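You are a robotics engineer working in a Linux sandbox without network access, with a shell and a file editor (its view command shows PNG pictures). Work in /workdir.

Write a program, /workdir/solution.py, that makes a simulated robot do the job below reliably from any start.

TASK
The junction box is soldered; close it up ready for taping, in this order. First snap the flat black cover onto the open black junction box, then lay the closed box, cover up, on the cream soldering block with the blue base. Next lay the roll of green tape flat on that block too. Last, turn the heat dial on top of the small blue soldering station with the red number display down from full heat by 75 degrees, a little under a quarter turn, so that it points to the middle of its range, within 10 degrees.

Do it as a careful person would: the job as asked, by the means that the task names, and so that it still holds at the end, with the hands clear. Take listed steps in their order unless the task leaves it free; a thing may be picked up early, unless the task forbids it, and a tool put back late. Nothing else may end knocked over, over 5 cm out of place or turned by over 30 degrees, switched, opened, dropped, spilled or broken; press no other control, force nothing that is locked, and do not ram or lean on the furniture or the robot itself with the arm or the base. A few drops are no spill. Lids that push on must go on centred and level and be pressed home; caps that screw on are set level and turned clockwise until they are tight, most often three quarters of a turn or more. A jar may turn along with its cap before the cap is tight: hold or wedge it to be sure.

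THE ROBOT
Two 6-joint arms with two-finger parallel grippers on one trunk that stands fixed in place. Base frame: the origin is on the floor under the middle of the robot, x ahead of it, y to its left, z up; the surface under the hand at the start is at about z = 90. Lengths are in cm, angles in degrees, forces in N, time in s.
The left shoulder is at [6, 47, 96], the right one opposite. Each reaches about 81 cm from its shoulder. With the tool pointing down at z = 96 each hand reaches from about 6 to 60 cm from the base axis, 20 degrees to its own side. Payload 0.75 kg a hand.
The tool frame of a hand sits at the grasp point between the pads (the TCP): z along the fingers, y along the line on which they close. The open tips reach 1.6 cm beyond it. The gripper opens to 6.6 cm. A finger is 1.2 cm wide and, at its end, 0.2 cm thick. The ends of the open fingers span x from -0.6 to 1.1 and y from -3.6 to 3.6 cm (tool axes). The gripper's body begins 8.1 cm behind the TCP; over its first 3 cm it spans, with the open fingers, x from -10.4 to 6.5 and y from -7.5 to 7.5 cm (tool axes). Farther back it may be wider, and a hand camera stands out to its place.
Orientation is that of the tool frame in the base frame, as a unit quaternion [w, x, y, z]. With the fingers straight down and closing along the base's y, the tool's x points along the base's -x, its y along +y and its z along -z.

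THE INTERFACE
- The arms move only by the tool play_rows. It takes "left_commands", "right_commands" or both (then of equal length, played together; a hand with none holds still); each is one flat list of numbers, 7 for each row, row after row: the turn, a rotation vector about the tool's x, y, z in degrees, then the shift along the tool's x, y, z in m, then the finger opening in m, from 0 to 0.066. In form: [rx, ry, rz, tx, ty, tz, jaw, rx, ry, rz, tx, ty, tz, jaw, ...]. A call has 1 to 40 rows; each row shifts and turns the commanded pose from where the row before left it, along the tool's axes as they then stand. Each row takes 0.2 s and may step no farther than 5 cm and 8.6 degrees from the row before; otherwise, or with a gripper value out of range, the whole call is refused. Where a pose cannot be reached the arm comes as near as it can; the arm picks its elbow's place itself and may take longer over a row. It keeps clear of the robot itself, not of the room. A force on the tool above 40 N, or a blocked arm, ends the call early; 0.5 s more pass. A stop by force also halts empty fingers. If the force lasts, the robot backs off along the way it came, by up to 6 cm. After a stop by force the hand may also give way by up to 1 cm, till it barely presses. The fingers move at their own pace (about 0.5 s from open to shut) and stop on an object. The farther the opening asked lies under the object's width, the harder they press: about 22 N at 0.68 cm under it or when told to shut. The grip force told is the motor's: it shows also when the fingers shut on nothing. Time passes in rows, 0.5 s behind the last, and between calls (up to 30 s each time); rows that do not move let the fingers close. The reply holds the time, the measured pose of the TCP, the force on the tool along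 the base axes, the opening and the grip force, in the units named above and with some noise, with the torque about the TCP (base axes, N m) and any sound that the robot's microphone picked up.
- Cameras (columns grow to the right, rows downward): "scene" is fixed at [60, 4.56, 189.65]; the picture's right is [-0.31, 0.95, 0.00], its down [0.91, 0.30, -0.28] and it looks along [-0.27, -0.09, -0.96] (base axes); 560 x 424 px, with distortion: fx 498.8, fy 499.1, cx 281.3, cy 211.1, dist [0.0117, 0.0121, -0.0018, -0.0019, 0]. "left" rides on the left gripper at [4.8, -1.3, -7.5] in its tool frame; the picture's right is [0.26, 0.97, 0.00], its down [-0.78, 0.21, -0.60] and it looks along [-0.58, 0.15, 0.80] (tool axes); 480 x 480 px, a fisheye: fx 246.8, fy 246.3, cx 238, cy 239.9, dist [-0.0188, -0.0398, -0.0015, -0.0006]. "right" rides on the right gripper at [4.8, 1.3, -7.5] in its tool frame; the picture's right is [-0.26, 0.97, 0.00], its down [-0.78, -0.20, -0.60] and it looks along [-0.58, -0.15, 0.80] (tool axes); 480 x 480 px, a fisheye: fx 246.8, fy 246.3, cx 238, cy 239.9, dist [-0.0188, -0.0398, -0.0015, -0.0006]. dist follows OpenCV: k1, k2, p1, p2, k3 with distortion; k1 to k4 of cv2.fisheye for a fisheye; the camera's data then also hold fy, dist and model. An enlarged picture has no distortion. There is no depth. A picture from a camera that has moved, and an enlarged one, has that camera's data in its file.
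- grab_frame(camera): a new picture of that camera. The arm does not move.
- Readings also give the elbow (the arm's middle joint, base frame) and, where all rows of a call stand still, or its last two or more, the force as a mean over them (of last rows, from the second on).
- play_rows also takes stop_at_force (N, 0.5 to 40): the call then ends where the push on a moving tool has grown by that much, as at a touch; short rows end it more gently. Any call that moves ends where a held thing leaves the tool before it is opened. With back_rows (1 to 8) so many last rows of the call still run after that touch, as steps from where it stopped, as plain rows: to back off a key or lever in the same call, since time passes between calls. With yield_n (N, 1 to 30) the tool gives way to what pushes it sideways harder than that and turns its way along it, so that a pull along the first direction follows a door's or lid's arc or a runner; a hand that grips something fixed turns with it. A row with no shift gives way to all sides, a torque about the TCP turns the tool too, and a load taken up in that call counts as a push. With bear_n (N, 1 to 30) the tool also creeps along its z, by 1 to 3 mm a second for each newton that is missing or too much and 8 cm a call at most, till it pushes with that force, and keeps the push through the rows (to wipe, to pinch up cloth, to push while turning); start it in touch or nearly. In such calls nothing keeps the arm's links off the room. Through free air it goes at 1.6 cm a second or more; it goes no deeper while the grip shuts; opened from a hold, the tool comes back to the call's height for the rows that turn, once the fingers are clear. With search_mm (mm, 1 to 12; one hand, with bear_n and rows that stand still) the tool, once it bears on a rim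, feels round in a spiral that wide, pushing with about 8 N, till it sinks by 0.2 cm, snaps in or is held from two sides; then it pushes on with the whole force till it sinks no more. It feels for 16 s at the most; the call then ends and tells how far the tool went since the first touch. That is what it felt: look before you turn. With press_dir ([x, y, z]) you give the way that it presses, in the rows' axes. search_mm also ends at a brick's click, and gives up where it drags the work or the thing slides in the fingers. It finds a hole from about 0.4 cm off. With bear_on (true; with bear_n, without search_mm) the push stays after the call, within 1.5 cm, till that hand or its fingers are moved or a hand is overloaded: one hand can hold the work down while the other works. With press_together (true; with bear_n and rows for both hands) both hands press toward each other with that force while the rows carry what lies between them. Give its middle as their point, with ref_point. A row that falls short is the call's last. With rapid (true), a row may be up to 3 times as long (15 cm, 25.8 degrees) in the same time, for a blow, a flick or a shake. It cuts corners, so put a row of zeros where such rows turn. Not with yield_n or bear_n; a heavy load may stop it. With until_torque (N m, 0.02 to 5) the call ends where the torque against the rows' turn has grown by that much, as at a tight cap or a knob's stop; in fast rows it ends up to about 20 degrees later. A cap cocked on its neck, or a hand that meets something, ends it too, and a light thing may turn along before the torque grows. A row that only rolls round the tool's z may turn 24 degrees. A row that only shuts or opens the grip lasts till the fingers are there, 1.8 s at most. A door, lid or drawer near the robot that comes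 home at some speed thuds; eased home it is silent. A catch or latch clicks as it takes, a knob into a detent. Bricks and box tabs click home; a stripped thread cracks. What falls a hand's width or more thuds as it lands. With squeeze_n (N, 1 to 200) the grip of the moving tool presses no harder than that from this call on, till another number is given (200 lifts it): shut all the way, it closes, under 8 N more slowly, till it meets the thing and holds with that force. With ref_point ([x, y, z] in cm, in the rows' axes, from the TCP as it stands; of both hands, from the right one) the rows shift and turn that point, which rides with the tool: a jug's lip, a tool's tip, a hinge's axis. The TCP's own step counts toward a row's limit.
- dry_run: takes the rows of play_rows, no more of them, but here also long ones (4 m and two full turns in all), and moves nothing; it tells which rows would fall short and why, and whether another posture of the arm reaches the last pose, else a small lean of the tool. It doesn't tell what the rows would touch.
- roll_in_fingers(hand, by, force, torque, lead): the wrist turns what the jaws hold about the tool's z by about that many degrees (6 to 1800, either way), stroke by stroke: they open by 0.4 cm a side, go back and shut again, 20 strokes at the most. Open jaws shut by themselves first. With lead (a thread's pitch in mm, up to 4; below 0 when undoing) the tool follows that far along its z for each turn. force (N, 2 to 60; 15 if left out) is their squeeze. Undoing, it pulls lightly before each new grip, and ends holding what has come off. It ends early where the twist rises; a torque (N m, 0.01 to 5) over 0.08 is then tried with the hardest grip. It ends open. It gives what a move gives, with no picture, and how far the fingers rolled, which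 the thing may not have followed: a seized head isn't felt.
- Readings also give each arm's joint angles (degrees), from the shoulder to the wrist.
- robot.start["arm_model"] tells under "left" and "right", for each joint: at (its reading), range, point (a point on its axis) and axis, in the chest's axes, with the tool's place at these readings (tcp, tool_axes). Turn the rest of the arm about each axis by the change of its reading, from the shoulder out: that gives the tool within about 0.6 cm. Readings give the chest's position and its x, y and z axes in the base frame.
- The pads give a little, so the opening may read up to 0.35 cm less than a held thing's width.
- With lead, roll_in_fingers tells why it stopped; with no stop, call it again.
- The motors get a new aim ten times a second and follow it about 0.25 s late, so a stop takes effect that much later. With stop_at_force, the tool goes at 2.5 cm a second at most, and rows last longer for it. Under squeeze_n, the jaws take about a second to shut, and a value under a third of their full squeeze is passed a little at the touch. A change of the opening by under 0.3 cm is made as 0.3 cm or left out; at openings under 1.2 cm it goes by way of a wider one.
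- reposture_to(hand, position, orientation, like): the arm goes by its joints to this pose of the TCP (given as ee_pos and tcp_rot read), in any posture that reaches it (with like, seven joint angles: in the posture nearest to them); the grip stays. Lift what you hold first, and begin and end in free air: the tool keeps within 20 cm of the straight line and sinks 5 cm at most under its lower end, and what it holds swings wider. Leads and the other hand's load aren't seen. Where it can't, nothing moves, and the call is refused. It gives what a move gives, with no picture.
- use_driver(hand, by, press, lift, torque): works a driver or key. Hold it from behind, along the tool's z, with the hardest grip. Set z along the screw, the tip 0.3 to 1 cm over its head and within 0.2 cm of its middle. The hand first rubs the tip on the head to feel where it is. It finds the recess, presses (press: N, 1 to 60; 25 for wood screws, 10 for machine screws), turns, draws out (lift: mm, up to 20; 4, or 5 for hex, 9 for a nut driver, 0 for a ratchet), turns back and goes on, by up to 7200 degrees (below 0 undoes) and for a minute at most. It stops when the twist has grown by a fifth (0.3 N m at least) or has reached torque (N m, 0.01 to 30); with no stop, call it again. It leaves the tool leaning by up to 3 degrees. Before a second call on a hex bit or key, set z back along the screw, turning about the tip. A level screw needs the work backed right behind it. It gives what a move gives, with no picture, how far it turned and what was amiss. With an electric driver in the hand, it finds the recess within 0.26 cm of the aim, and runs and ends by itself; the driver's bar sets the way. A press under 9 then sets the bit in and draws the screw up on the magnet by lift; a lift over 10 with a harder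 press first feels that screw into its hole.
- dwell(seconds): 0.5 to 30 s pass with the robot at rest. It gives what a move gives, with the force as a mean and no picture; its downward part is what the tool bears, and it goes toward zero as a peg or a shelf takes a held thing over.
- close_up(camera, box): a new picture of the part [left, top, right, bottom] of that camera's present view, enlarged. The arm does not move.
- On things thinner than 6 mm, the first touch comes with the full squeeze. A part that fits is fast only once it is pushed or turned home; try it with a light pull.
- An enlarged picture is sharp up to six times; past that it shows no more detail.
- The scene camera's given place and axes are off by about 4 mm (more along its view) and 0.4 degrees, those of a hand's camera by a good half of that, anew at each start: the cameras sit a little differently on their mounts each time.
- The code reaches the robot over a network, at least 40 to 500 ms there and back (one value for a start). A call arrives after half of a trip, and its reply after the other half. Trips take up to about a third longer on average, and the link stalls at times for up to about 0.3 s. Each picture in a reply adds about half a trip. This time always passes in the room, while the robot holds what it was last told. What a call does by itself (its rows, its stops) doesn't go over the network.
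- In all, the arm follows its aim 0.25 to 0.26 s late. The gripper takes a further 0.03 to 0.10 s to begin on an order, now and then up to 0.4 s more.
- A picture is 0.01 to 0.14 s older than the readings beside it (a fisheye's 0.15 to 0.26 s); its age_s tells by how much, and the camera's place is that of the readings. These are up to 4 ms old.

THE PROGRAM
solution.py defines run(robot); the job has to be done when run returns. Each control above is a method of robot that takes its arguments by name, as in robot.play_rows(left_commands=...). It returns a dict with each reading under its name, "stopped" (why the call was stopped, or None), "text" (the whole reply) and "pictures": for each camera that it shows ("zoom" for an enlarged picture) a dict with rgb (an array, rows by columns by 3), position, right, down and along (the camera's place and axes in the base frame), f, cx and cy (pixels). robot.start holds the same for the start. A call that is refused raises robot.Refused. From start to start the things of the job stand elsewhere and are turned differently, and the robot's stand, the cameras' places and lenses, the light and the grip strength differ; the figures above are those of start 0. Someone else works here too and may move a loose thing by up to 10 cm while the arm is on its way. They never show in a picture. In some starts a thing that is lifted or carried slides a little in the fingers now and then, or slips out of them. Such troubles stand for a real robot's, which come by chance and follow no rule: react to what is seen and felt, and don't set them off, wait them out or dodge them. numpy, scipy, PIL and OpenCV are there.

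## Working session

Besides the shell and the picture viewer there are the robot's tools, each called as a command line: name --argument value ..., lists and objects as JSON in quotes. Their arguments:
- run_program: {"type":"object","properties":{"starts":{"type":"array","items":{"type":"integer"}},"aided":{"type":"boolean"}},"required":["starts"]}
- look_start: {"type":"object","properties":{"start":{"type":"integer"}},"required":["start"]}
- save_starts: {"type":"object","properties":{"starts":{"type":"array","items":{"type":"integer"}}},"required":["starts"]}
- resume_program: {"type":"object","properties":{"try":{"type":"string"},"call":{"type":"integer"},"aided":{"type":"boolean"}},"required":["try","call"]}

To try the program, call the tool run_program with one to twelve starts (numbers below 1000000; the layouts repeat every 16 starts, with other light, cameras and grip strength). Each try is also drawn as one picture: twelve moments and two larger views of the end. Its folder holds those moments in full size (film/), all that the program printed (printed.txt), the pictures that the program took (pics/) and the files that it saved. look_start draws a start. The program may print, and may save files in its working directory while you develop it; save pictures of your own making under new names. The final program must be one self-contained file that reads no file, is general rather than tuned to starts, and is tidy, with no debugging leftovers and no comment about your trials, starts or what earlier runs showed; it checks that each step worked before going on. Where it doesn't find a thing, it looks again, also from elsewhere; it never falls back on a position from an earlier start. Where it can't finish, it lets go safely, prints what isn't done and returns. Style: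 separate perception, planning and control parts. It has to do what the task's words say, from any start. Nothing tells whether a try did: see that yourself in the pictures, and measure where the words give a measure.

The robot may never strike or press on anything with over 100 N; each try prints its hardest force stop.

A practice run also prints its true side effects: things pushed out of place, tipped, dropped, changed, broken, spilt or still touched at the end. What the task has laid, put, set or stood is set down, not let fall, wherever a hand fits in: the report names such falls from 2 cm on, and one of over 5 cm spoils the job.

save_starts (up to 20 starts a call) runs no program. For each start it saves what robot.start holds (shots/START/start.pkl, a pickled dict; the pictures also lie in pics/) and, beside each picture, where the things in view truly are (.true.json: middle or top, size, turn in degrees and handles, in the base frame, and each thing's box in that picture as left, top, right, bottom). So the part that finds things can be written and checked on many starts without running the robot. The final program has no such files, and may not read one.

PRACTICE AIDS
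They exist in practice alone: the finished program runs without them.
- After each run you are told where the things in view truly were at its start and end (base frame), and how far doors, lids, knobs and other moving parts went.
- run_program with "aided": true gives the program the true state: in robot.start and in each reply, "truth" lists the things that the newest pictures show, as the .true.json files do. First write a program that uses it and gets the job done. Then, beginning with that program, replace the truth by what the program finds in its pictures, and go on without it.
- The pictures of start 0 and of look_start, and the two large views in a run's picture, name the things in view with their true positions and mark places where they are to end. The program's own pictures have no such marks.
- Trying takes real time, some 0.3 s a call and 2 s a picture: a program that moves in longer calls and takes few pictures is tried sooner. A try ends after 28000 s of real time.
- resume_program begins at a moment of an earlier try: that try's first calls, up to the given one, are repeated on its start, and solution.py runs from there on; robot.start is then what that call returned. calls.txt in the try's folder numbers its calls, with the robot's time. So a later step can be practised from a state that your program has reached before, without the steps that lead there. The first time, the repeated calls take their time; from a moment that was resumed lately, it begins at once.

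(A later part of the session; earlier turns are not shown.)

```bash
cd /workdir && cat src/p5_top.py src/p6_eyes.py
```

```text
# ======================================================================================
# Perception: maps of the bench
# ======================================================================================


def oblong(length, width, middle=0.0):
    return lambda x, y: (np.abs(x - middle) <= length / 2) & (np.abs(y) <= width / 2)


def ring(inner, outer):
    return lambda x, y: (np.hypot(x, y) >= inner) & (np.hypot(x, y) <= outer)


def without(region, *holes):
    return lambda x, y: region(x, y) & ~np.any([hole(x, y) for hole in holes], axis=0)


def terminals(x, y):
    return oblong(1.1, 1.2, 1.4)(np.abs(x), y)


@cache
def points_in(region, height, step=0.11):
    x, y = np.mgrid[-128:129, -128:129] * step
    inside = region(x, y)
    return np.stack([x[inside], y[inside], np.full(inside.sum(), height)], -1)


@cache
def sole_of(name, margin):
    """Points spread under a loose thing, out to a margin round it."""
    if name == "tape":
        return points_in(ring(0, TAPE_RADIUS + margin), 0.0, (TAPE_RADIUS + margin) / 4.2)
    x, y = np.meshgrid(np.linspace(-1, 1, 9) * (3.6 + margin), np.linspace(-1, 1, 5) * (1.9 + margin))
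    gland = [] if name == "cover" else [(4.9 + margin, aside * (0.7 + margin), 0) for aside in (-1, 0, 1)]
    return np.array([*zip(x.ravel(), y.ravel(), 0 * x.ravel()), *gland])


GLAND = oblong(0.9, 0.9, 4.35)
SURROUND = without(oblong(9.4, 6.0), oblong(8.2, 4.8))
BESIDE_GLAND = without(SURROUND, oblong(3, 2.4, 4.3))
COVER_FACE = without(oblong(7.0, 3.6), oblong(4.6, 0.9))
OVER_TERMINALS = without(terminals, oblong(5, 0.7))
PANEL = without(oblong(13.8, 12.8, 3.5), oblong(4.5, 10, 6.5))

# How each thing looks from above: the period of its heading, its face and what lies round it. These are
# given as weight, colour, height and region. A perfect fit scores about 1.
Pattern = namedtuple("Pattern", "period face surround")
PATTERNS = {
    "tape": Pattern(1, [(1.0, "green", 1.9, ring(2.2, 2.9)), (-0.5, "green", 1.9, ring(0, 1.4))],
                    [(-0.7, "green", 1.0, ring(4.0, 4.6))]),
    "block": Pattern(180, [(0.3, "cream", 2.0, oblong(19.5, 11.5)), (-0.7, "blue", 2.0, oblong(20, 12)),
                           (0.8, "blue", 0.4, without(oblong(22.7, 14.7), oblong(21.6, 13.5)))], []),
    "box": Pattern(360, [(0.7, "black", 1.2, without(oblong(6.7, 3.3), oblong(5.2, 2.2))), (0.3, "dark", 0.8, GLAND),
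                         (-0.7, "black", 0.4, terminals)], [(-0.7, "dark", 0.8, BESIDE_GLAND)]),
    "cover": Pattern(180, [(0.5, "dark", 0.7, COVER_FACE), (0.5, "dark", 0.7, OVER_TERMINALS)],
                     [(-0.7, "dark", 0.7, SURROUND)]),
    "closed box": Pattern(360, [(0.35, "dark", 2.1, COVER_FACE), (0.45, "dark", 2.1, OVER_TERMINALS),
                                (0.2, "dark", 0.8, GLAND)], [(-0.7, "dark", 0.8, BESIDE_GLAND)]),
    "station": Pattern(360, [(0.7, "dark", PANEL_HEIGHT, PANEL), (-0.4, "blue", PANEL_HEIGHT, PANEL),
                             (0.5, "red", 10.3, oblong(2.6, 7.6, 6.5))],
                       [(-0.4, "dark", PANEL_HEIGHT, without(oblong(18, 17, 3.5), oblong(15.5, 14.5, 3.5)))]),
}


class TopView:
    """A picture laid out over the bench as if seen from straight above."""

    UNSEEN = np.float32(0.3)

    def __init__(self, view, camera_pose):
        self.view, self.camera_pose, self.layers = view, camera_pose, {}

    def _share(self, colour, points):
        pixels = self.view.pixels(apply(inverse(self.camera_pose), points))
        return np.where(self.view.holds(pixels), self.view.share(colour, pixels), self.UNSEEN)

    def _layer(self, colour, height):
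        if (colour, height) not in self.layers:
            self.layers[colour, height] = self._share(colour, np.insert(MAP, 2, BENCH + height, axis=-1))
        return self.layers[colour, height]

    def likeness(self, name, pose):
        return sum(weight * self._share(colour, apply(pose, points_in(region, height))).mean()
                   for weight, colour, height, region in PATTERNS[name].face)

    def candidates(self, name, count=4):
        """The poses on the bench at which the thing fits best, the best first."""
        period, face, surround = PATTERNS[name]
        best, headings = np.full(MAP.shape[:2], -np.inf), np.zeros(MAP.shape[:2])
        for heading in range(0, period, 6):
            scores = 0
            for weight, colour, height, region in face + surround:
                offsets = np.rint(points_in(region, 0) @ turn(UP * heading).T / CELL).astype(int)
                half = np.abs(offsets).max()
                kernel = np.zeros((2 * half + 1,) * 2, np.float32)
                np.add.at(kernel, tuple(offsets.T[:2] + half), weight / len(offsets))
                scores = scores + cv2.filter2D(self._layer(colour, height), -1, kernel)
            headings, best = np.where(scores > best, heading, headings), np.maximum(scores, best)
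        for _ in range(count):
            cell = np.unravel_index(np.argmax(best), best.shape)
            if best[cell] < 0.4:
                return
            yield upright((*MAP[cell], BENCH), headings[cell])
            best[np.linalg.norm(MAP - MAP[cell], axis=-1) < 2.5] = -np.inf

    def not_bench(self):
        """The cells that the picture does not show as bare bench."""
        pixels = self.view.pixels(apply(inverse(self.camera_pose), np.insert(MAP, 2, BENCH, axis=-1)))
        tinted = np.max([self._layer(colour, 0) for colour in ("dark", "blue", "green", "light")], axis=0) > 0.5
        edged = ndimage.gaussian_gradient_magnitude(self.view.sample("light", pixels), 0.7) > 0.03
        return tinted | edged | ~self.view.holds(pixels)

    def clutter(self, known):
        """Heights of all that stands on the bench apart from the known convex bodies, each guessed from
        the area that it covers. What the picture does not show counts as tall."""
        odd, eye = self.not_bench().astype(np.uint8), self.camera_pose[:3, 3]
        for corners in known:
            shadow = eye + (corners - eye) * (BENCH - eye[2]) / (corners[:, 2:] - eye[2])
            odd[cv2.dilate(footprint(shadow), disc(1.0)) > 0] = 0
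        odd = cv2.morphologyEx(odd, cv2.MORPH_CLOSE, disc(0.5))
        odd = (odd | (self._areas(1 - odd) < 45)) & (self._areas(odd) + 9 * (1 - odd) > 8)
        bulky = cv2.morphologyEx(odd, cv2.MORPH_OPEN, disc(1.5))
        free = self._areas(1 - bulky)
        bench = (MAP > np.percentile(MAP[free == free.max()], 1, axis=0) + 1).all(-1)
        heights = np.interp(self._areas(bulky & bench), (70, 110, 350, 450), (4.3, 7.5, 7.5, 17))
        return cv2.erode(np.where(bench, np.where(bulky, heights, odd), 0.5), disc(0.25))

    @staticmethod
    def _areas(mask):
        labels = ndimage.label(mask)[0]
        return np.bincount(labels.ravel())[labels] * (labels > 0) * CELL ** 2


# ======================================================================================
# Perception: looking
# ======================================================================================


class Eyes:
    """Takes pictures and keeps the belief up to date with them."""

    def __init__(self, robot, belief):
        self.robot, self.belief = robot, belief
        self.scene = View("scene", robot.start["pictures"]["scene"])

    def view(self, camera):
        view = View(camera, self.robot.grab_frame(camera=camera)["pictures"][camera])
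        if camera == "scene":
            self.scene = view
        return view

    def close_up(self, points):
        """An enlarged scene picture round the points."""
        pixels = self.scene.pixels(apply(inverse(self.belief.camera_pose(self.scene)), points))
        half = max(9.0, *(np.ptp(pixels, axis=0) / 2 + 10) / (4, 3)) * np.array([4, 3])
        middle = np.clip((pixels.min(0) + pixels.max(0)) / 2, half, self.scene.size - half)
        box = np.r_[middle - half, middle + half].astype(int).tolist()
        return View("scene", self.robot.close_up(camera="scene", box=box)["pictures"]["zoom"], self.scene.white)

    def find_fingers(self, side):
        """Fit a hand camera's mount to its fingers. The lighter of two pictures hides dark things behind them."""
        picture = self.robot.grab_frame(camera=side)["pictures"][side]
        lighter = np.maximum(picture["rgb"], self.robot.start["pictures"][side]["rgb"])
        self.belief.observe(View(side, {**picture, "rgb": lighter}), {side + " fingers": loose(0, 0)})

    def survey(self, names, camera="scene"):
        """Confirm or find the things with one camera. Return those that are missing."""
        belief, view = self.belief, self.view(camera)
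        if camera in SIDES:
            belief.observe(view, {})
        verdicts = {name: self._verify(name, self._closer(view, name, belief.pose(name)))
                    for name in names if name in belief.things}
        hidden = {name: belief.pose(name) for name in verdicts if verdicts[name] == "unclear"}
        lost = [name for name in names if verdicts.get(name) != "there"]
        belief.forget(*lost)
        for name in lost:
            if not self._find(name, view) and name in hidden:
                belief.put(name, hidden[name], lying(0.3, 4))
        return [name for name in names if name not in belief.things]

    def map_clutter(self):
        self.belief.clutter = self._from_above(self.scene).clutter(self.belief.bodies())

    def unsure_ground(self, side):
        """The cells that a hand's camera does not show as bare bench."""
        return self._from_above(self.view(side)).not_bench()

    def _from_above(self, view):
        return TopView(view, self.belief.camera_pose(view))

    def _closer(self, view, name, pose):
        return self.close_up(apply(pose, corners_of(SHAPES[name]))) if view.camera == "scene" else view

    def _find(self, name, view):
        def hits(pose):
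            self.belief.put(name, *self._resting(name, pose, self.belief.camera_pose(view)[:3, 3]))
            return self.belief.try_out(closer, name).hits

        for pose in self._from_above(view).candidates(name):
            closer = self._closer(view, name, pose)
            if name in ("box", "closed box"):  # A dark neighbour can pass for the gland.
                pose = max(pose, pose @ upright((0, 0, 0), 180), key=hits)
            if hits(pose) and self._verify(name, closer) == "there":
                return True
            self.belief.forget(name)
        return False

    def _verify(self, name, view):
        saved = self.belief.mean, self.belief.cov.copy()
        match = self.belief.observe(view, {name: lying(0.2, 1.6)})[name]
        self.last_likeness = self._from_above(view).likeness(name, self.belief.pose(name))  # DEV
        if confirms(match) and self._from_above(view).likeness(name, self.belief.pose(name)) > 0.7:
            return "there"
        self.belief.mean, self.belief.cov = saved
        return "gone" if refutes(match) else "unclear"

    def _resting(self, name, pose, eye):
        """The pose and its spread for a thing seen as if on the bench, once it rests on what is under it."""
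        if name in Belief.BACKDROPS:
            return pose, lying(1.5, 3)
        heights = self.belief.ground(name)
        heights[heights <= self.belief.clutter] = 0
        sole = sole_of(name, -0.4)
        for _ in range(2):
            under = heights[cells(apply(pose, sole))]
            *slope, foot = optimize.linprog([0, 0, 1], A_ub=-(sole + UP), b_ub=-under, bounds=(None, None)).x
            pose = shifted(pose, (eye - pose[:3, 3]) * (BENCH + foot - pose[2, 3]) / (eye[2] - pose[2, 3]))
        if np.ptp(under) < 0.1:
            return pose, lying(1.5, 3)
        return nudged(pose, np.r_[0, 0, 0, np.degrees(np.arctan([slope[1], -slope[0], 0]))]), loose(0.5, 6)

    def dial_angle(self):
        """Where the dial's white mark points, counter-clockwise from the middle of its range, or None."""
        view = self.close_up(apply(self.belief.pose("station"), SHAPES["station"][1].corners))
        self.belief.observe(view, {"station": lying(0.03, 0.2)})
        seen = inverse(self.belief.camera_pose(view)) @ self.belief.pose("station")
        grid = np.insert(np.mgrid[-80:81, -80:81].T * 0.03, 2, DIAL_HEIGHT, axis=-1)
        light = np.exp(view.sample("light", view.pixels(apply(seen, grid))))
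        labels, count = ndimage.label(light > np.percentile(light, (50, 99.5)).mean())
        for patch in (grid[labels == label][:, :2] for label in range(1, count + 1)):
            spreads, axes = np.linalg.eigh(np.cov(patch.T, bias=True))
            along = axes[:, 1] @ patch.mean(0)
            if np.allclose(12 * spreads, (0.1, 2.0), rtol=0.4, atol=0.12) and abs(abs(along) - 1.08) < 0.5:
                self.last_pivot = patch.mean(0) - 1.08 * axes[:, 1] * np.sign(along), np.sqrt(12 * spreads)  # DEV
                return float(heading_of(axes[:, 1] * along))
        return None
```

```bash
cd /workdir && cat src/p7_plan.py src/p8_control.py
```

```text
# ======================================================================================
# Planning. Costs add up; 1 is a slight drawback, UNFIT rules a choice out.
# ======================================================================================

UNFIT = 1000.0
REGRASP_COST = 6.0
CRUISE_HEIGHT = 18.0
HOVER = 1.8

# pose: of the tool in the thing's frame. width: what the shut fingers then read.
Grasp = namedtuple("Grasp", "pose opening width cost")
Places = namedtuple("Places", "poses costs")
Transfer = namedtuple("Transfer", "cost name side grasp place")


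@cache
def grasps_of(name):
    leans = (-8, 0, 10, 18, 26, 33, 40, 47)
    if name == "tape":
        wall = TAPE_RADIUS - TAPE_BORE
        radius = TAPE_BORE + wall / 2 + 0.1
        return [Grasp(upright((0, 0, 0), heading) @ hand_pose(0, lean, (0.025 * lean - 0.5, aside, 0.5)),
                      wall + 1.2, wall, (lean / 25) ** 2)
                for heading, aside, lean in product(range(0, 360, 30), (radius, -radius), leans[1:-1])]
    width, height = {"cover": (3.85, 0.08), "box": (3.6, 0.4), "closed box": (3.75, 0.5)}[name]
    return [Grasp(hand_pose(heading, lean, (along, 0, height + 0.004 * lean)), width + room, width,
                  ((lean - 12) / 30) ** 2 + along ** 2 + 3 * (1.4 - room))
            for heading, lean, along, room in product((0, 180), leans, (0, 1, -1, 2, -2), (1.4, 0.8))]


def hand_points(opening):
    """Points round the fingers and the body of a hand, and the cost of each cm that they reach into a thing."""
    sections = [(1.57, -0.12, 0.84, 0.18), (0.8, -0.4, 1.0, 0.55), (0.0, -0.7, 1.15, 0.9),
                (-1.4, -1.2, 1.4, 1.55), (-4.0, -2.2, 2.8, 3.0)]
    fingers = [[(x, side * (opening / 2 + y + margin), z) for z, low, high, y in sections
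                for x in (low - margin, high) for side in (1, -1)] for margin in (0.1, 0.7)]
    body = [(x, side * y, z) for side in (1, -1) for x, y, z in
            [(6.8, 2.5, -7.0), (3.2, 5.0, -7.3), (3.2, 8.3, -7.3), (-3.0, 8.3, -7.3), (3.2, 9.5, -8.0),
             (-6.0, 3.0, -7.3), (-11.0, 3.0, -7.3), (4.0, 4.5, -14.0), (4.0, 4.5, -21.0)]]
    parts = (*fingers, body)
    return np.vstack(parts), np.repeat((8.0, 0.7, 3.0), [len(part) for part in parts])


def intrusion(ground, points):
    """How deep, up to 1 cm, the points lie in what stands on the bench."""
    return np.clip(ground[cells(points)] - np.maximum(points[..., 2] - BENCH, 0), 0, 1)


def posture_costs(chain, poses):
    elbow, wrist, roll = chain.bends(poses)
    return ((np.maximum(50 - elbow, 0) / 11) ** 2 + (np.maximum(38 - wrist, 0) / 10) ** 2 + (roll / 80) ** 2
            + UNFIT * ((elbow < 22) | (wrist < 17) | (wrist > 118) | (np.abs(roll) > 125)))


def grasp_costs(belief, ground, name, poses, grasps=None):
    """The cost of having hold of the thing, by hand, pose of the thing and grasp."""
    grasps = grasps or grasps_of(name)
    costs = np.zeros((len(SIDES), len(poses), len(grasps)))
    for index, grasp in enumerate(grasps):
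        tools = poses @ grasp.pose
        raised = frame(UP * 2.5) @ tools
        points, weights = hand_points(grasp.opening)
        costs[:, :, index] = [posture_costs(belief.chains[side], raised) for side in SIDES]
        costs[:, :, index] += intrusion(ground, apply(tools, points)) @ weights + grasp.cost / 2
    return costs


def crowding(ground, name, poses):
    """The cost of laying the thing at each of the poses, from what stands under it or close by."""
    under, *near = (intrusion(ground, apply(poses, sole_of(name, margin) + UP * 0.3)).max(-1)
                    for margin in (0.5, 1.2, 1.9))
    return UNFIT * (under > 0) + 1.5 * sum(near)


def places_from(poses, costs):
    return Places(poses[costs < max(UNFIT, costs.min() + 1)], costs[costs < max(UNFIT, costs.min() + 1)])


def seats_on(box_poses):
    """Both ways round of the cover on each box."""
    seats = np.array([COVER_SEAT, COVER_SEAT @ upright((0, 0, 0), 180)])
    poses = (box_poses.reshape(-1, 1, 4, 4) @ seats).reshape(-1, 4, 4)
    return Places(poses, np.zeros(len(poses)))


def bench_places(ground, name, near):
    """Free places on the bench round a pose."""
    poses = np.array([upright((near[0, 3] + x, near[1, 3] + y, BENCH), heading_of(near[:3, 0]) + heading)
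                      for x, y, heading in product(range(-12, 13, 3), range(-21, 22, 3), range(0, 360, 30))])
    return places_from(poses, crowding(ground, name, poses) + 0.08 * apart(poses, near))


def block_places(belief, ground, name):
    """Places well inside the block's top: the tape's toward the nearer end, the box's clear of that."""
    block = belief.pose("block")
    ends = apply(block, [(5.2, 0, 0), (-5.2, 0, 0)])
    sign = 1 - 2 * np.argmin(np.min([np.linalg.norm(ends - c.shoulder, axis=1) for c in belief.chains.values()], 0))
    local = np.array([upright((x, y, BLOCK_TOP[2]), heading) for x, y, heading in
                      product(np.arange(-6, 6.1, 1), np.arange(-2, 2.1, 1), range(0, 360, 15))])
    sole = apply(local, sole_of(name, 0.0))[..., :2]
    margin = (BLOCK_TOP[:2] - np.abs(sole)).min((1, 2))
    costs = UNFIT * (margin < 0.5) + 2 * np.maximum(1.6 - margin, 0) + crowding(ground, name, block @ local)
    if name != "tape":
        room = np.linalg.norm(sole - (5.2 * sign, 0), axis=-1).min(1) - TAPE_RADIUS
        costs += 4 * np.clip(1.8 - room, 0, 5)
    return places_from(block @ local, costs + 0.1 * apart(local, np.eye(4)))


class Planner:
    """Chooses the hand, the grasp and the place for each transfer, and shuns grasps that have failed."""

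    def __init__(self, belief):
        self.belief, self.failed = belief, []

    def shun(self, transfer):
        self.failed.append((transfer.side, self.belief.pose(transfer.name) @ transfer.grasp.pose))

    def closing(self):
        """The next transfer: the cover onto the box, or first the box to a better spot."""
        belief = self.belief
        box, cover, bare = belief.pose("box"), belief.pose("cover"), belief.ground("box", "cover")
        stops = bench_places(belief.ground("box"), "box", box)
        covering = (grasp_costs(belief, bare, "cover", cover[None])
                    + grasp_costs(belief, bare, "cover", seats_on(stops.poses).poses)).min((0, 2))
        onward = self._onward_costs(bare, "closed box", np.concatenate([box[None], stops.poses]),
                                    block_places(belief, bare, "closed box"))
        cramped = 3 * np.maximum(9 - apart(stops.poses, cover), 0)
        costs = stops.costs + REGRASP_COST + covering.reshape(-1, 2).min(1) + onward[1:] + cramped
        direct, aside = self._best("cover", seats_on(box), bare), self._best("box", Places(stops.poses, costs))
        later = min(onward[0], onward.min() + 2 * REGRASP_COST)
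        return direct if direct.cost + later <= aside.cost or cover[2, 3] > BENCH + 0.3 else aside

    def to_block(self, name):
        """The next transfer of the thing: onto the block, or first to a better spot on the bench."""
        ground = self.belief.ground(name)
        places = block_places(self.belief, ground, name)
        direct = self._best(name, places)
        if direct.cost < 2 * REGRASP_COST:
            return direct
        stops = bench_places(ground, name, self.belief.pose(name))
        costs = stops.costs + REGRASP_COST + self._onward_costs(ground, name, stops.poses, places)
        return min(direct, self._best(name, Places(stops.poses, costs)), key=lambda transfer: transfer.cost)

    def place_for(self, side, grasp, places, ground):
        """The best of the places for what the hand holds, as it holds it now."""
        name = self.belief.held_by(side)
        grasp = grasp._replace(pose=inverse(self.belief.pose(name)) @ self.belief.pose(side))
        costs = grasp_costs(self.belief, ground, name, places.poses, [grasp])[SIDES.index(side), :, 0]
        return places.poses[np.argmin(costs + places.costs)]

    def _best(self, name, places, ground_there=None):
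        """The cheapest way to take the thing from where it lies to one of the places with a single grasp."""
        pose, ground, grasps = self.belief.pose(name), self.belief.ground(name), grasps_of(name)
        costs = (grasp_costs(self.belief, ground, name, pose[None]) + places.costs[:, None]
                 + grasp_costs(self.belief, ground if ground_there is None else ground_there, name, places.poses))
        for side, failed in self.failed:
            distances = np.array([difference(failed, pose @ grasp.pose) / loose(2, 20) for grasp in grasps])
            costs[SIDES.index(side)] += 2 * np.exp(-np.square(distances).sum(1))
        side, place, grasp = np.unravel_index(np.argmin(costs), costs.shape)
        return Transfer(costs.min(), name, SIDES[side], grasps[grasp], places.poses[place])

    def _onward_costs(self, ground, name, poses, places):
        """For each pose, the cost of taking the thing from there to the best of the places."""
        ending = (grasp_costs(self.belief, ground, name, places.poses) + places.costs[:, None]).min(1, keepdims=True)
        return (grasp_costs(self.belief, ground, name, poses) + ending).min((0, 2))


def plan_carry(chain, ground, name, held, start, end):
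    """Tool poses on a low, clear way from start to end for a thing held at that pose in the tool's frame."""
    points, weights = hand_points(4.0)
    sole = apply(held, sole_of(name, 0.8) - UP * 1.2)
    points, weights = np.vstack([points, sole]), np.r_[weights, np.full(len(sole), 4.0)]
    across = unit(np.cross(UP, end[:3, 3] - start[:3, 3]))
    lowest = max(start[2, 3], end[2, 3])

    def way(rise, detour):
        first, last = (shifted(pose, UP * (lowest + rise - pose[2, 3])) for pose in (start, end))
        return [first, *(shifted(pose, across * detour) for pose in chain.line(first, last, (0.3, 0.7))), last]

    def cost(choice):
        stops = way(*choice)
        poses = np.array([p for a, b in zip(stops, stops[1:]) for p in chain.line(a, b, np.linspace(0, 1, 9))])
        return ((intrusion(ground, apply(poses, points)) @ weights).max() + posture_costs(chain, poses).max()
                + 1.5 * choice[0] + 0.1 * abs(choice[1]))

    return way(*min(product((0, 0.8, 1.6, 2.6, 4), (0, 2, -2, 4, -4, 7, -7, 10, -10)), key=cost)) + [end]


def overhead(chain, pose):
    """A pose high over the given one, from which the hand travels clear of everything on the bench."""
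    return chain.within_reach(shifted(pose, UP * max(BENCH + CRUISE_HEIGHT - pose[2, 3], 0)))


def parking_pose(chain):
    """A pose beside the bench, out of the scene camera's way."""
    return hand_pose(0, 0, (chain.shoulder[0] + 15, 0.85 * chain.shoulder[1], BENCH + 26))


def lookouts(chain):
    """Poses from which a hand camera looks over the bench."""
    headings = -np.sign(chain.shoulder[1]) * np.array([55, 30, 10])
    return [hand_pose(h, 25, chain.shoulder * (1, 1, 0) + 54 * toward(h) + UP * (BENCH + 19)) for h in headings]


def plan_dial(belief):
    """The hand for the dial, and its axes for pushing the dial's bar with shut fingertips."""
    station = belief.pose("station")

    def cost(choice):
        side, heading, lean = choice
        tools = np.array([station @ hand_pose(heading, lean, (1.5, -1, DIAL_HEIGHT + rise)) for rise in (-1, 1.5)])
        return posture_costs(belief.chains[side], tools).max() + ((heading - 45) / 15) ** 2 + (lean / 40) ** 2

    side, heading, lean = min(product(SIDES, range(20, 56, 5), range(30, 66, 2)), key=cost)
    return side, hand_pose(heading, lean, (0, 0, 0))


def dial_touch(station, hand, angle, radius):
    """The tool's pose when its fingertips touch the right face of the dial's bar, at that angle of the dial
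    and that far along the bar. hand is the tool's pose in the station's axes, its tips at the origin."""
    tips = apply(hand, list(product((-0.12, 0.84), (-0.18, 0.18), (1.57,))))
    leading = tips[np.argmax(tips @ toward(angle + 90))] * (1, 1, 0)
    touch = radius * toward(angle) - DIAL_BAR_WIDTH / 2 * toward(angle + 90)
    return station @ shifted(hand, touch - leading + UP * (PANEL_HEIGHT + 0.95))


# ======================================================================================
# Control
# ======================================================================================


class Setback(Exception):
    """A step did not go as planned."""


class Arm:
    """Drives one soft arm to true poses, aiming each joint ahead by the lag that its friction causes."""

    DROOP = np.array([0.0, 0.6, -0.1, 0.2, 0.2, 0.0])
    FRICTION = np.array([0.15, 1.25, 0.5, 0.1, 0.25, 0.1])
    STIFFNESS = np.radians([260, 260, 400, 50, 50, 50])

    def __init__(self, robot, belief, side):
        self.robot, self.belief, self.side, self.chain = robot, belief, side, belief.chains[side]
        self.lags = np.array([self.DROOP + self.FRICTION, self.DROOP - self.FRICTION])
        self.sounds = ""
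        self._read(robot.start)
        self.aim, self.rest, self.jaw = self.joints, self.joints, FULL_GAP

    @property
    def pose(self):
        return self.belief.pose(self.side)

    def _read(self, reply):
        w, x, y, z = reply[self.side + "_tcp_rot"]
        read = frame(reply[self.side + "_ee_pos"], Rotation.from_quat([x, y, z, w]).as_matrix())
        self.joints = self.chain.solve(read, np.array(reply[self.side + "_joint angles"])[Chain.MOVING])
        self.gap, self.reply = reply[self.side + "_finger_gap"], reply
        self.sounds += str(reply.get("heard", ""))
        self.belief.set_posture(self.side, self.joints, self.gap)

    def _play(self, aims, **options):
        poses = [self.chain.forward(aim) for aim in [self.aim, *aims]]
        steps = [difference(a, b) for a, b in zip(poses, poses[1:])]
        for first in range(0, len(steps), 40):
            rows = [[*step[3:], *step[:3] / 100, self.jaw / 100] for step in steps[first:first + 40]]
            self._read(self.robot.play_rows(**{self.side + "_commands": np.ravel(rows).tolist()}, **options))
            self.aim = aims[first + len(rows) - 1]
            trouble = self.reply["stopped"] or next((key for key in self.reply if "out of reach" in key), None)
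            if trouble:
                self.aim = self.joints
                raise Setback(f"the {self.side} arm stopped: {trouble}")

    def _follow(self, path, learn):
        """Lead the joint readings along the path."""
        aims, aim, at, rising, moved = [], self.aim, self.joints, np.zeros(6, int), np.zeros(6, bool)
        for joints in path:
            moving = np.abs(joints - at) > 0.03
            rising, at, moved = np.where(moving, joints > at, rising), np.where(moving, joints, at), moved | moving
            goal = np.where(moving, joints - self.lags[rising, range(6)], aim)
            step = difference(self.chain.forward(aim), self.chain.forward(goal))
            count = int(max(np.linalg.norm(step[:3]) / 4.5, np.linalg.norm(step[3:]) / 8)) + 1
            aims += list(np.linspace(aim, goal, count + 1)[1:])
            aim = goal
        self._play(aims + [aim])
        self.rest = self.joints
        if learn:
            self.lags[rising, range(6)] += 0.7 * moved * (self.joints - aim - self.lags[rising, range(6)])

    def move(self, *poses, speed=15.0, touching=False):
        """Go through the poses on straight lines, at about that speed in cm/s, and slow down at the end."""
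        path, start = [self.joints], self.pose
        for index, pose in enumerate(poses, 1):
            step = difference(start, pose)
            count = int(max(np.linalg.norm(step[:3]) / (0.2 * speed), np.linalg.norm(step[3:]) / 6)) + 1
            easing = [count - 0.45, count - 0.15] if index == len(poses) and count > 1 else []
            for between in self.chain.line(start, pose, np.r_[1:count, easing, count] / count):
                path.append(self.belief.joints_for(self.side, between, path[-1]))
            start = pose
        self._follow(path[1:], learn=speed <= 6 and not touching)

    def settle(self, pose, across=0.08, height=0.15, tries=6):
        """Go to the pose and correct until the tool is that near to it."""
        for _ in range(tries):
            error = self.pose[:3, 3] - pose[:3, 3]
            if (np.linalg.norm(error[:2]) < across and abs(error[2]) < height
                    and np.linalg.norm(difference(pose, self.pose)[3:]) < 1.5):
                return
            self.move(pose, speed=4)

    def grip(self, jaw):
        self.jaw = jaw
        self._play([self.aim] * 2)

    def press(self, force):
        """From a touch, bear straight down with that force. The joints' give is allowed for, so that the
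        tool does not push sideways."""
        torques = self.chain.torques(self.joints, -UP * force)
        goal = self.rest - self.lags.mean(0) + torques / self.STIFFNESS
        self._play(list(np.linspace(self.aim, goal, 5)[1:]) + [goal])
```

```bash
cd /workdir && cat src/p9_job.py; cat dev/rec.py; cat dev/s.sh dev/l.sh
```

```text
class Hand:
    """One arm's skills, each guided and checked by the hand's camera."""

    def __init__(self, arm, eyes):
        self.arm, self.eyes, self.belief = arm, eyes, eyes.belief
        self.grasp, self.camera_fitted = None, False

    @property
    def load(self):
        return self.belief.held_by(self.arm.side)

    def expect(self, *names, watching=None):
        """Take a picture. It has to show the things about where they are thought to be, and must not show
        that the watched one has gone."""
        view = self.eyes.view(self.arm.side)
        for shift, swing in ((0.04, 0.6), (0.25, 4), (0.7, 12)):
            doubts = {name: loose(shift, swing) if name == self.load else lying(min(shift, 0.25), min(swing, 4))
                      for name in names}
            matches = self.belief.observe(view, doubts)
            amiss = [name for name in names if not confirms(matches[name])]
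            if not amiss:
                break
        if amiss or (watching and refutes(matches[watching])):
            raise Setback(f"the {(amiss or [watching])[0]} is not where it was")

    def travel(self, pose):
        chain = self.arm.chain
        self.arm.move(overhead(chain, self.arm.pose), overhead(chain, pose), chain.within_reach(pose), speed=20)

    def rise(self, height):
        self.arm.move(self.arm.chain.within_reach(shifted(self.arm.pose, UP * height)), speed=6)

    def park(self):
        pose = parking_pose(self.arm.chain)
        if np.linalg.norm(self.arm.pose[:3, 3] - pose[:3, 3]) > 5:
            self.rise(3)
            self.arm.jaw = FULL_GAP
            self.travel(pose)
        if not self.camera_fitted:
            self.eyes.find_fingers(self.arm.side)
            self.camera_fitted = True

    def holding_at(self, place, height=0.0):
        """The tool's pose with which the load is that high over the place."""
        return shifted(place @ inverse(self.belief.pose(self.load)) @ self.arm.pose, UP * height)

    def reach_round(self, name, grasp, watching):
        """Bring the open fingers round the thing."""
        def above(height):
            return shifted(self.belief.pose(name) @ grasp.pose, UP * height)

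        clear = corners_of(SHAPES[name])[:, 2].max() - apply(grasp.pose, FINGERTIP)[2]
        self.arm.jaw = grasp.opening
        self.travel(above(8))
        self.expect(name, watching=watching)
        self.arm.move(self.arm.chain.within_reach(above(3)), speed=6)
        self.expect(name, watching=watching)
        self.arm.settle(above(clear + 0.6), across=0.12, height=0.4)
        self.arm.move(above(0.1), speed=3)
        self.expect(name, watching=watching)
        self.arm.settle(above(0), across=0.15, height=min(0.3 * clear, 0.25), tries=3)
        if np.linalg.norm(self.arm.pose[:3, 3] - above(0)[:3, 3]) > 0.6:
            raise Setback(f"the fingers did not get round the {name}")

    def take(self, name, grasp):
        self.grasp = grasp
        self.arm.grip(0.0)
        if abs(self.arm.gap - grasp.width) > 0.45:
            raise Setback(f"the fingers shut to {self.arm.gap} cm, which does not fit the {name}")
        self.belief.put(name, self.belief.pose(name), loose(0.15, 3), self.arm.side)
        self.arm.move(shifted(self.arm.pose, UP * HOVER), speed=4)
        self.expect(name)

    def carry(self, place):
        """Bring the load to just over the place."""
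        held = inverse(self.arm.pose) @ self.belief.pose(self.load)
        self.arm.move(*plan_carry(self.arm.chain, self.belief.ground(), self.load, held, self.arm.pose,
                                  self.holding_at(place, HOVER)), speed=9)

    def lower(self, place, across=0.2):
        """Lower the load onto the place, until what is under it stops the hand."""
        self.arm.settle(self.holding_at(place, 0.7), across, height=0.3)
        for depth in (0.2, 0.5, 0.8, 1.1):
            self.arm.move(self.holding_at(place, -depth), speed=2, touching=True)
            height = self.belief.pose(self.load)[2, 3] - place[2, 3]
            if height + depth > (0.12 if height < 0.25 else 0.7):
                return
        raise Setback(f"there is nothing under the {self.load}")

    def press_home(self, seat):
        """Line the cover up with its seat on the box and press it on. Return whether it snapped."""
        self.expect("cover", "box")
        self.arm.settle(self.holding_at(self.belief.pose("box") @ seat, 0.9), across=0.15, height=0.3)
        self.expect("cover", "box")
        self.lower(self.belief.pose("box") @ seat, across=0.07)
        for force in (12, 18, 24, 30):
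            if "snap" not in self.arm.sounds:
                self.arm.press(force)
        self.arm.press(0)
        return "snap" in self.arm.sounds

    def check_grip(self):
        """Forget a load that has left the fingers."""
        self.arm.grip(0.0)
        if self.arm.gap < self.grasp.width / 2:
            self.belief.forget(self.load)

    def let_go(self):
        if self.load:
            pose = self.belief.pose(self.load)
            foot = BENCH + (BLOCK_TOP[2] if pose[2, 3] > BENCH + 1.5 else 0)
            self.belief.put(self.load, upright((*pose[:2, 3], foot), heading_of(pose[:3, 0])), lying(0.3, 4))
        self.arm.grip(min(max(self.grasp.opening, self.arm.gap + 0.6), FULL_GAP))
        self.grasp = None

    def push_dial(self, posture, angle):
        """Push the dial's bar round with shut fingertips, reading the dial after each step, to the middle."""
        def touch(aim, height=0.0):
            return shifted(dial_touch(self.belief.pose("station"), posture, aim, radius), UP * height)

        radius = 1.6 if angle < 0 else -1.4
        aim = angle - np.degrees(0.7 / radius)
        self.travel(shifted(touch(aim, 6), -8 * unit(touch(aim)[:3, 2] * (1, 1, 0))))
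        self.expect("station")
        self.arm.jaw = 0.0
        self.arm.move(touch(aim, 3), speed=6)
        self.expect("station")
        self.arm.settle(touch(aim, 1.6), across=0.2, height=0.4)
        self.arm.settle(touch(aim), across=0.2, height=0.25)
        while angle is not None and -angle * np.sign(radius) > 2 and (aim - angle) * np.sign(radius) < 40:
            aim += np.sign(radius) * np.clip(0.8 * abs(angle), 3, 25)
            self.arm.move(touch(aim), speed=2, touching=True)
            angle = self.eyes.dial_angle()
        self.arm.move(touch(aim - np.degrees(0.4 / radius), 0.3), speed=3, touching=True)
        self.rise(2.5)


# ======================================================================================
# The job
# ======================================================================================

Step = namedtuple("Step", "title needs is_done advance")


class Job:
    ROUNDS = 8
    DIAL_TOLERANCE = 5.0

    def __init__(self, robot):
        self.belief = Belief(robot.start)
        self.eyes, self.planner = Eyes(robot, self.belief), Planner(self.belief)
        self.hands = {side: Hand(Arm(robot, self.belief, side), self.eyes) for side in SIDES}
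        self.troubles = (Setback, robot.Refused)
        self.closed = False
        self.steps = [
            Step("snap the cover onto the box", ("block", "box", "cover"), lambda: self.closed, self.close_box),
            *(Step(f"lay the {name} on the block", ("block", name), partial(self.lies_on_block, name),
                   partial(self.lay_on_block, name)) for name in ("closed box", "tape")),
            Step("turn the dial to the middle", ("station",), self.dial_is_set, self.turn_dial)]

    def run(self):
        """Work at the first step that is not seen to be done, until none is left. Return those left."""
        left = self.steps
        for round_number in range(self.ROUNDS + 3):
            try:
                self.stand_back()
                self.survey()
                left = list(dropwhile(lambda step: step.is_done(), self.steps))
                if not left or round_number >= self.ROUNDS:
                    break
                if self.missing(*left[0].needs):
                    self.search(self.missing(*left[0].needs))
                else:
                    left[0].advance()
            except self.troubles as trouble:
                print(f"Setback: {trouble}")
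        return left

    def missing(self, *names):
        return [name for name in names if name not in self.belief.things]

    def stand_back(self):
        for hand in self.hands.values():
            if hand.load:
                self.note_snap(hand)
                hand.check_grip()
            if hand.load:
                self.lay_aside(hand)
            if hand.grasp:
                hand.let_go()
            hand.park()

    def survey(self):
        self.eyes.survey(["block", "station"])
        if self.closed and "closed box" not in self.belief.things:
            self.closed = "box" in self.eyes.survey(["box"])
        self.eyes.survey(["tape"] + (["closed box"] if self.closed else ["box", "cover"]))
        self.eyes.map_clutter()

    def search(self, names):
        """Look over the bench with the hands' cameras."""
        for side, hand in self.hands.items():
            for pose in lookouts(hand.arm.chain):
                hand.travel(pose)
                names = self.eyes.survey(names, side)
                if not names:
                    return
            hand.park()
        raise Setback(f"the {names[0]} is not to be seen")

    def lies_on_block(self, name):
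        if self.missing("block", name):
            return False
        pose = inverse(self.belief.pose("block")) @ self.belief.pose(name)
        return ((np.abs(apply(pose, sole_of(name, 0.0))[:, :2]) < BLOCK_TOP[:2] + 0.2).all()
                and abs(pose[2, 3] - BLOCK_TOP[2]) < 0.6 and tilt_of(pose) < 8)

    def dial_is_set(self):
        angle = None if self.missing("station") else self.eyes.dial_angle()
        return angle is not None and abs(angle) <= self.DIAL_TOLERANCE

    def pick(self, transfer, watching=None):
        hand = self.hands[transfer.side]
        self.planner.shun(transfer)
        hand.reach_round(transfer.name, transfer.grasp, watching)
        hand.take(transfer.name, transfer.grasp)
        return hand

    def shift(self, transfer):
        hand = self.pick(transfer)
        hand.carry(transfer.place)
        hand.expect(transfer.name, watching="block" if transfer.place[2, 3] > BENCH + 1 else None)
        hand.lower(transfer.place)
        hand.let_go()

    def lay_aside(self, hand):
        """Bring the load down on a spot that the hand's camera shows to be free."""
        ground = self.belief.ground()
        unsure = np.maximum(ground, self.eyes.unsure_ground(hand.arm.side))
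        places = bench_places(ground, hand.load, self.belief.pose(hand.load))
        covered = intrusion(unsure, apply(places.poses, sole_of(hand.load, 1.2))).sum(1)
        place = self.planner.place_for(hand.arm.side, hand.grasp, Places(places.poses, places.costs + covered), ground)
        hand.rise(max(BENCH + 3.2 - self.belief.pose(hand.load)[2, 3], 0.5))
        hand.carry(place)
        hand.lower(place)

    def note_snap(self, hand):
        """A cover that has snapped on is from then on part of the closed box."""
        if hand.load == "cover" and "snap" in hand.arm.sounds:
            cover, box = self.belief.pose("cover"), self.belief.pose("box")
            half_turns = round(angle_between(cover[:3, 0], box[:3, 0]) / 180)
            self.belief.put("closed box", cover @ inverse(COVER_SEAT) @ upright((0, 0, 0), 180 * half_turns),
                            loose(0.15, 3), hand.arm.side)
            self.belief.forget("box", "cover")
            self.closed = True

    def close_box(self):
        transfer = self.planner.closing()
        if transfer.name == "box":
            self.shift(transfer)
            return
        seat = inverse(self.belief.pose("box")) @ transfer.place
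        self.hands[transfer.side].arm.sounds = ""
        hand = self.pick(transfer, watching="box")
        hand.carry(self.belief.pose("box") @ seat)
        for _ in range(3):
            if hand.press_home(seat):
                self.note_snap(hand)
                hand.let_go()
                return
            hand.rise(1.2)
        raise Setback("the cover did not snap on")

    def lay_on_block(self, name):
        self.shift(self.planner.to_block(name))

    def turn_dial(self):
        angle = self.eyes.dial_angle()
        if angle is None:
            raise Setback("the dial's mark is not to be seen")
        side, posture = plan_dial(self.belief)
        self.hands[side].push_dial(posture, angle)


def run(robot):
    for step in Job(robot).run():
        print(f"Not done: {step.title}.")

import pickle, traceback, time
np.set_printoptions(precision=2, suppress=True, linewidth=200)
DBG = open('debug.txt', 'w')
class Rec:
    def __init__(s, robot):
        s._r = robot; s.start = robot.start; s.Refused = robot.Refused; s.log = [('start', {}, robot.start)]
    def __getattr__(s, name):
        f = getattr(s._r, name)
        def g(**kw):
            r = f(**kw); s.log.append((name, kw, r))
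            if r.get('heard') or r.get('stopped'): dbg('!!', r.get('heard'), r.get('stopped'))
            return r
        return g
    def save(s):
        for e in s.log:
            for p in e[2].get('pictures', {}).values():
                if p['rgb'].ndim == 3: p['rgb'] = cv2.imencode('.jpg', p['rgb'], [1, 96, cv2.IMWRITE_JPEG_SAMPLING_FACTOR, cv2.IMWRITE_JPEG_SAMPLING_FACTOR_444])[1].ravel()
        pickle.dump(s.log, open('log.pkl', 'wb')); pickle.dump(SNAPS, open('beliefs.pkl', 'wb'))
SNAPS = []
def dbg(*a): print(len(REC.log) - 1, *a, file=DBG, flush=True)
def fm(m): return ' '.join(f"{k.replace(' fingers','F')}:{v.hits}/{v.misses}/{v.blanks}" for k,v in m.items() if sum(v))
def pp(p): return f"({p[0,3]:.2f},{p[1,3]:.2f},{p[2,3]:.2f} h{heading_of(p[:3,0]):.0f} t{tilt_of(p):.0f})"
def hook(cls, name, after=None, before=None):
    f = cls[name] if isinstance(cls, dict) else getattr(cls, name)
    def g(*a, **k):
        c = before(*a, **k) if before else None
        r = f(*a, **k)
        if after: after(r, c, *a, **k)
        return r
    if isinstance(cls, dict): cls[name] = g
    else: setattr(cls, name, g)
def _b(b, v, d):
    SNAPS.append((len(REC.log) - 1, b.mean.copy(), b.cov.copy(), dict(b.slots), {k: (t.parent, t.anchor) for k, t in b.things.items()}, d, v.white))
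    return b.pose(v.camera) if v.camera in SIDES else None
hook(Belief, 'observe', before=_b, after=lambda r, c, b, v, d: dbg('  see', v.camera, list(d), fm(r), 'chi %.0f' % getattr(b, 'last_fit', [0] * 4)[3], difference(c, b.pose(v.camera)) if c is not None else '', ('held', b.mean[b.slots[b.held_by(v.camera)]]) if b.held_by(v.camera) else ''))
hook(Eyes, '_verify', lambda r, c, e, n, *a: dbg(' verify', n, r, '%.2f' % e.last_likeness, pp(e.belief.pose(n))))
hook(Eyes, 'dial_angle', lambda r, c, e: dbg('DIAL', r and round(r, 1), 'true', [t.get('now') for t in REC.log[-1][2].get('truth', []) if 'heat dial' in t['name']]))
hook(Arm, 'move', lambda r, c, a, *p, **k: dbg('    mv', a.side[0], p[-1][:3, 3], 'err', a.pose[:3, 3] - p[-1][:3, 3], 'bend', np.round(a.chain.bends(a.pose)), 'F', a.reply[a.side + '_force'], a.gap))
hook(Arm, 'press', lambda r, c, a, f: dbg('    press', f, a.pose[:3, 3], a.reply[a.side + '_force']))
hook(Arm, 'grip', lambda r, c, a, f: dbg('    grip', f, a.gap))
def _pl(t): return f"cost {t.cost:.1f} {t.side} lean {180 - tilt_of(t.grasp.pose):.0f} x {apply(t.grasp.pose, FINGERTIP)[0]:.0f} open {t.grasp.opening:.1f} to {pp(t.place)}"
hook(Planner, 'closing', lambda r, c, *a: dbg('PLAN', r.name, _pl(r)))
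hook(Planner, 'to_block', lambda r, c, *a: dbg('PLAN', r.name, _pl(r)))
hook(Planner, 'place_for', lambda r, c, *a: dbg('PLAN aside', pp(r)))
hook(globals(), 'plan_dial', lambda r, c, *a: dbg('PLAN dial', r[0], round(heading_of(r[1][:3, 2])), round(180 - tilt_of(r[1]))))
hook(globals(), 'plan_carry', lambda r, c, *a: dbg('  way', *[p[:3, 3] for p in r]))
hook(Setback, '__init__', lambda r, c, s, t: dbg('SETBACK', t))
_run = run
def run(robot):
    global REC
    REC = Rec(robot); t = time.process_time()
    try: globals().get('go', _run)(REC)
    except Exception: print(traceback.format_exc()[-700:]); dbg(traceback.format_exc())
    finally: REC.save(); dbg('cpu', time.process_time() - t)
#!/bin/bash
for r in "$@"; do echo "== $r"; grep -E "PLAN|SETBACK|!!|gone|unclear|Error|NOTE" $r/debug.txt | sed -e 's/  */ /g' -e 's/array//g' | cut -c1-130; echo dial $(grep DIAL $r/debug.txt | awk '{print $3}'); done
#!/bin/bash
# l.sh run from to
awk -v a=$2 -v b=$3 '$1>=a && $1<=b' $1/debug.txt | sed -e 's/  */ /g' -e "s/('held', array(/H/" -e 's/\[ /[/g' -e 's/, /,/g' -e 's/0\.\([0-9]\)/.\1/g;s/\([0-9]\)\.\([0-9]*\)XX//' >/dev/null
awk -v a=$2 -v b=$3 '$1>=a && $1<=b' $1/debug.txt | sed -e 's/  */ /g' -e "s/('held', array(/H/" -e 's/\[ /[/g' -e 's/, /,/g' -e 's/ bend \[[^]]*\]//' | cut -c1-${4:-200}
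```

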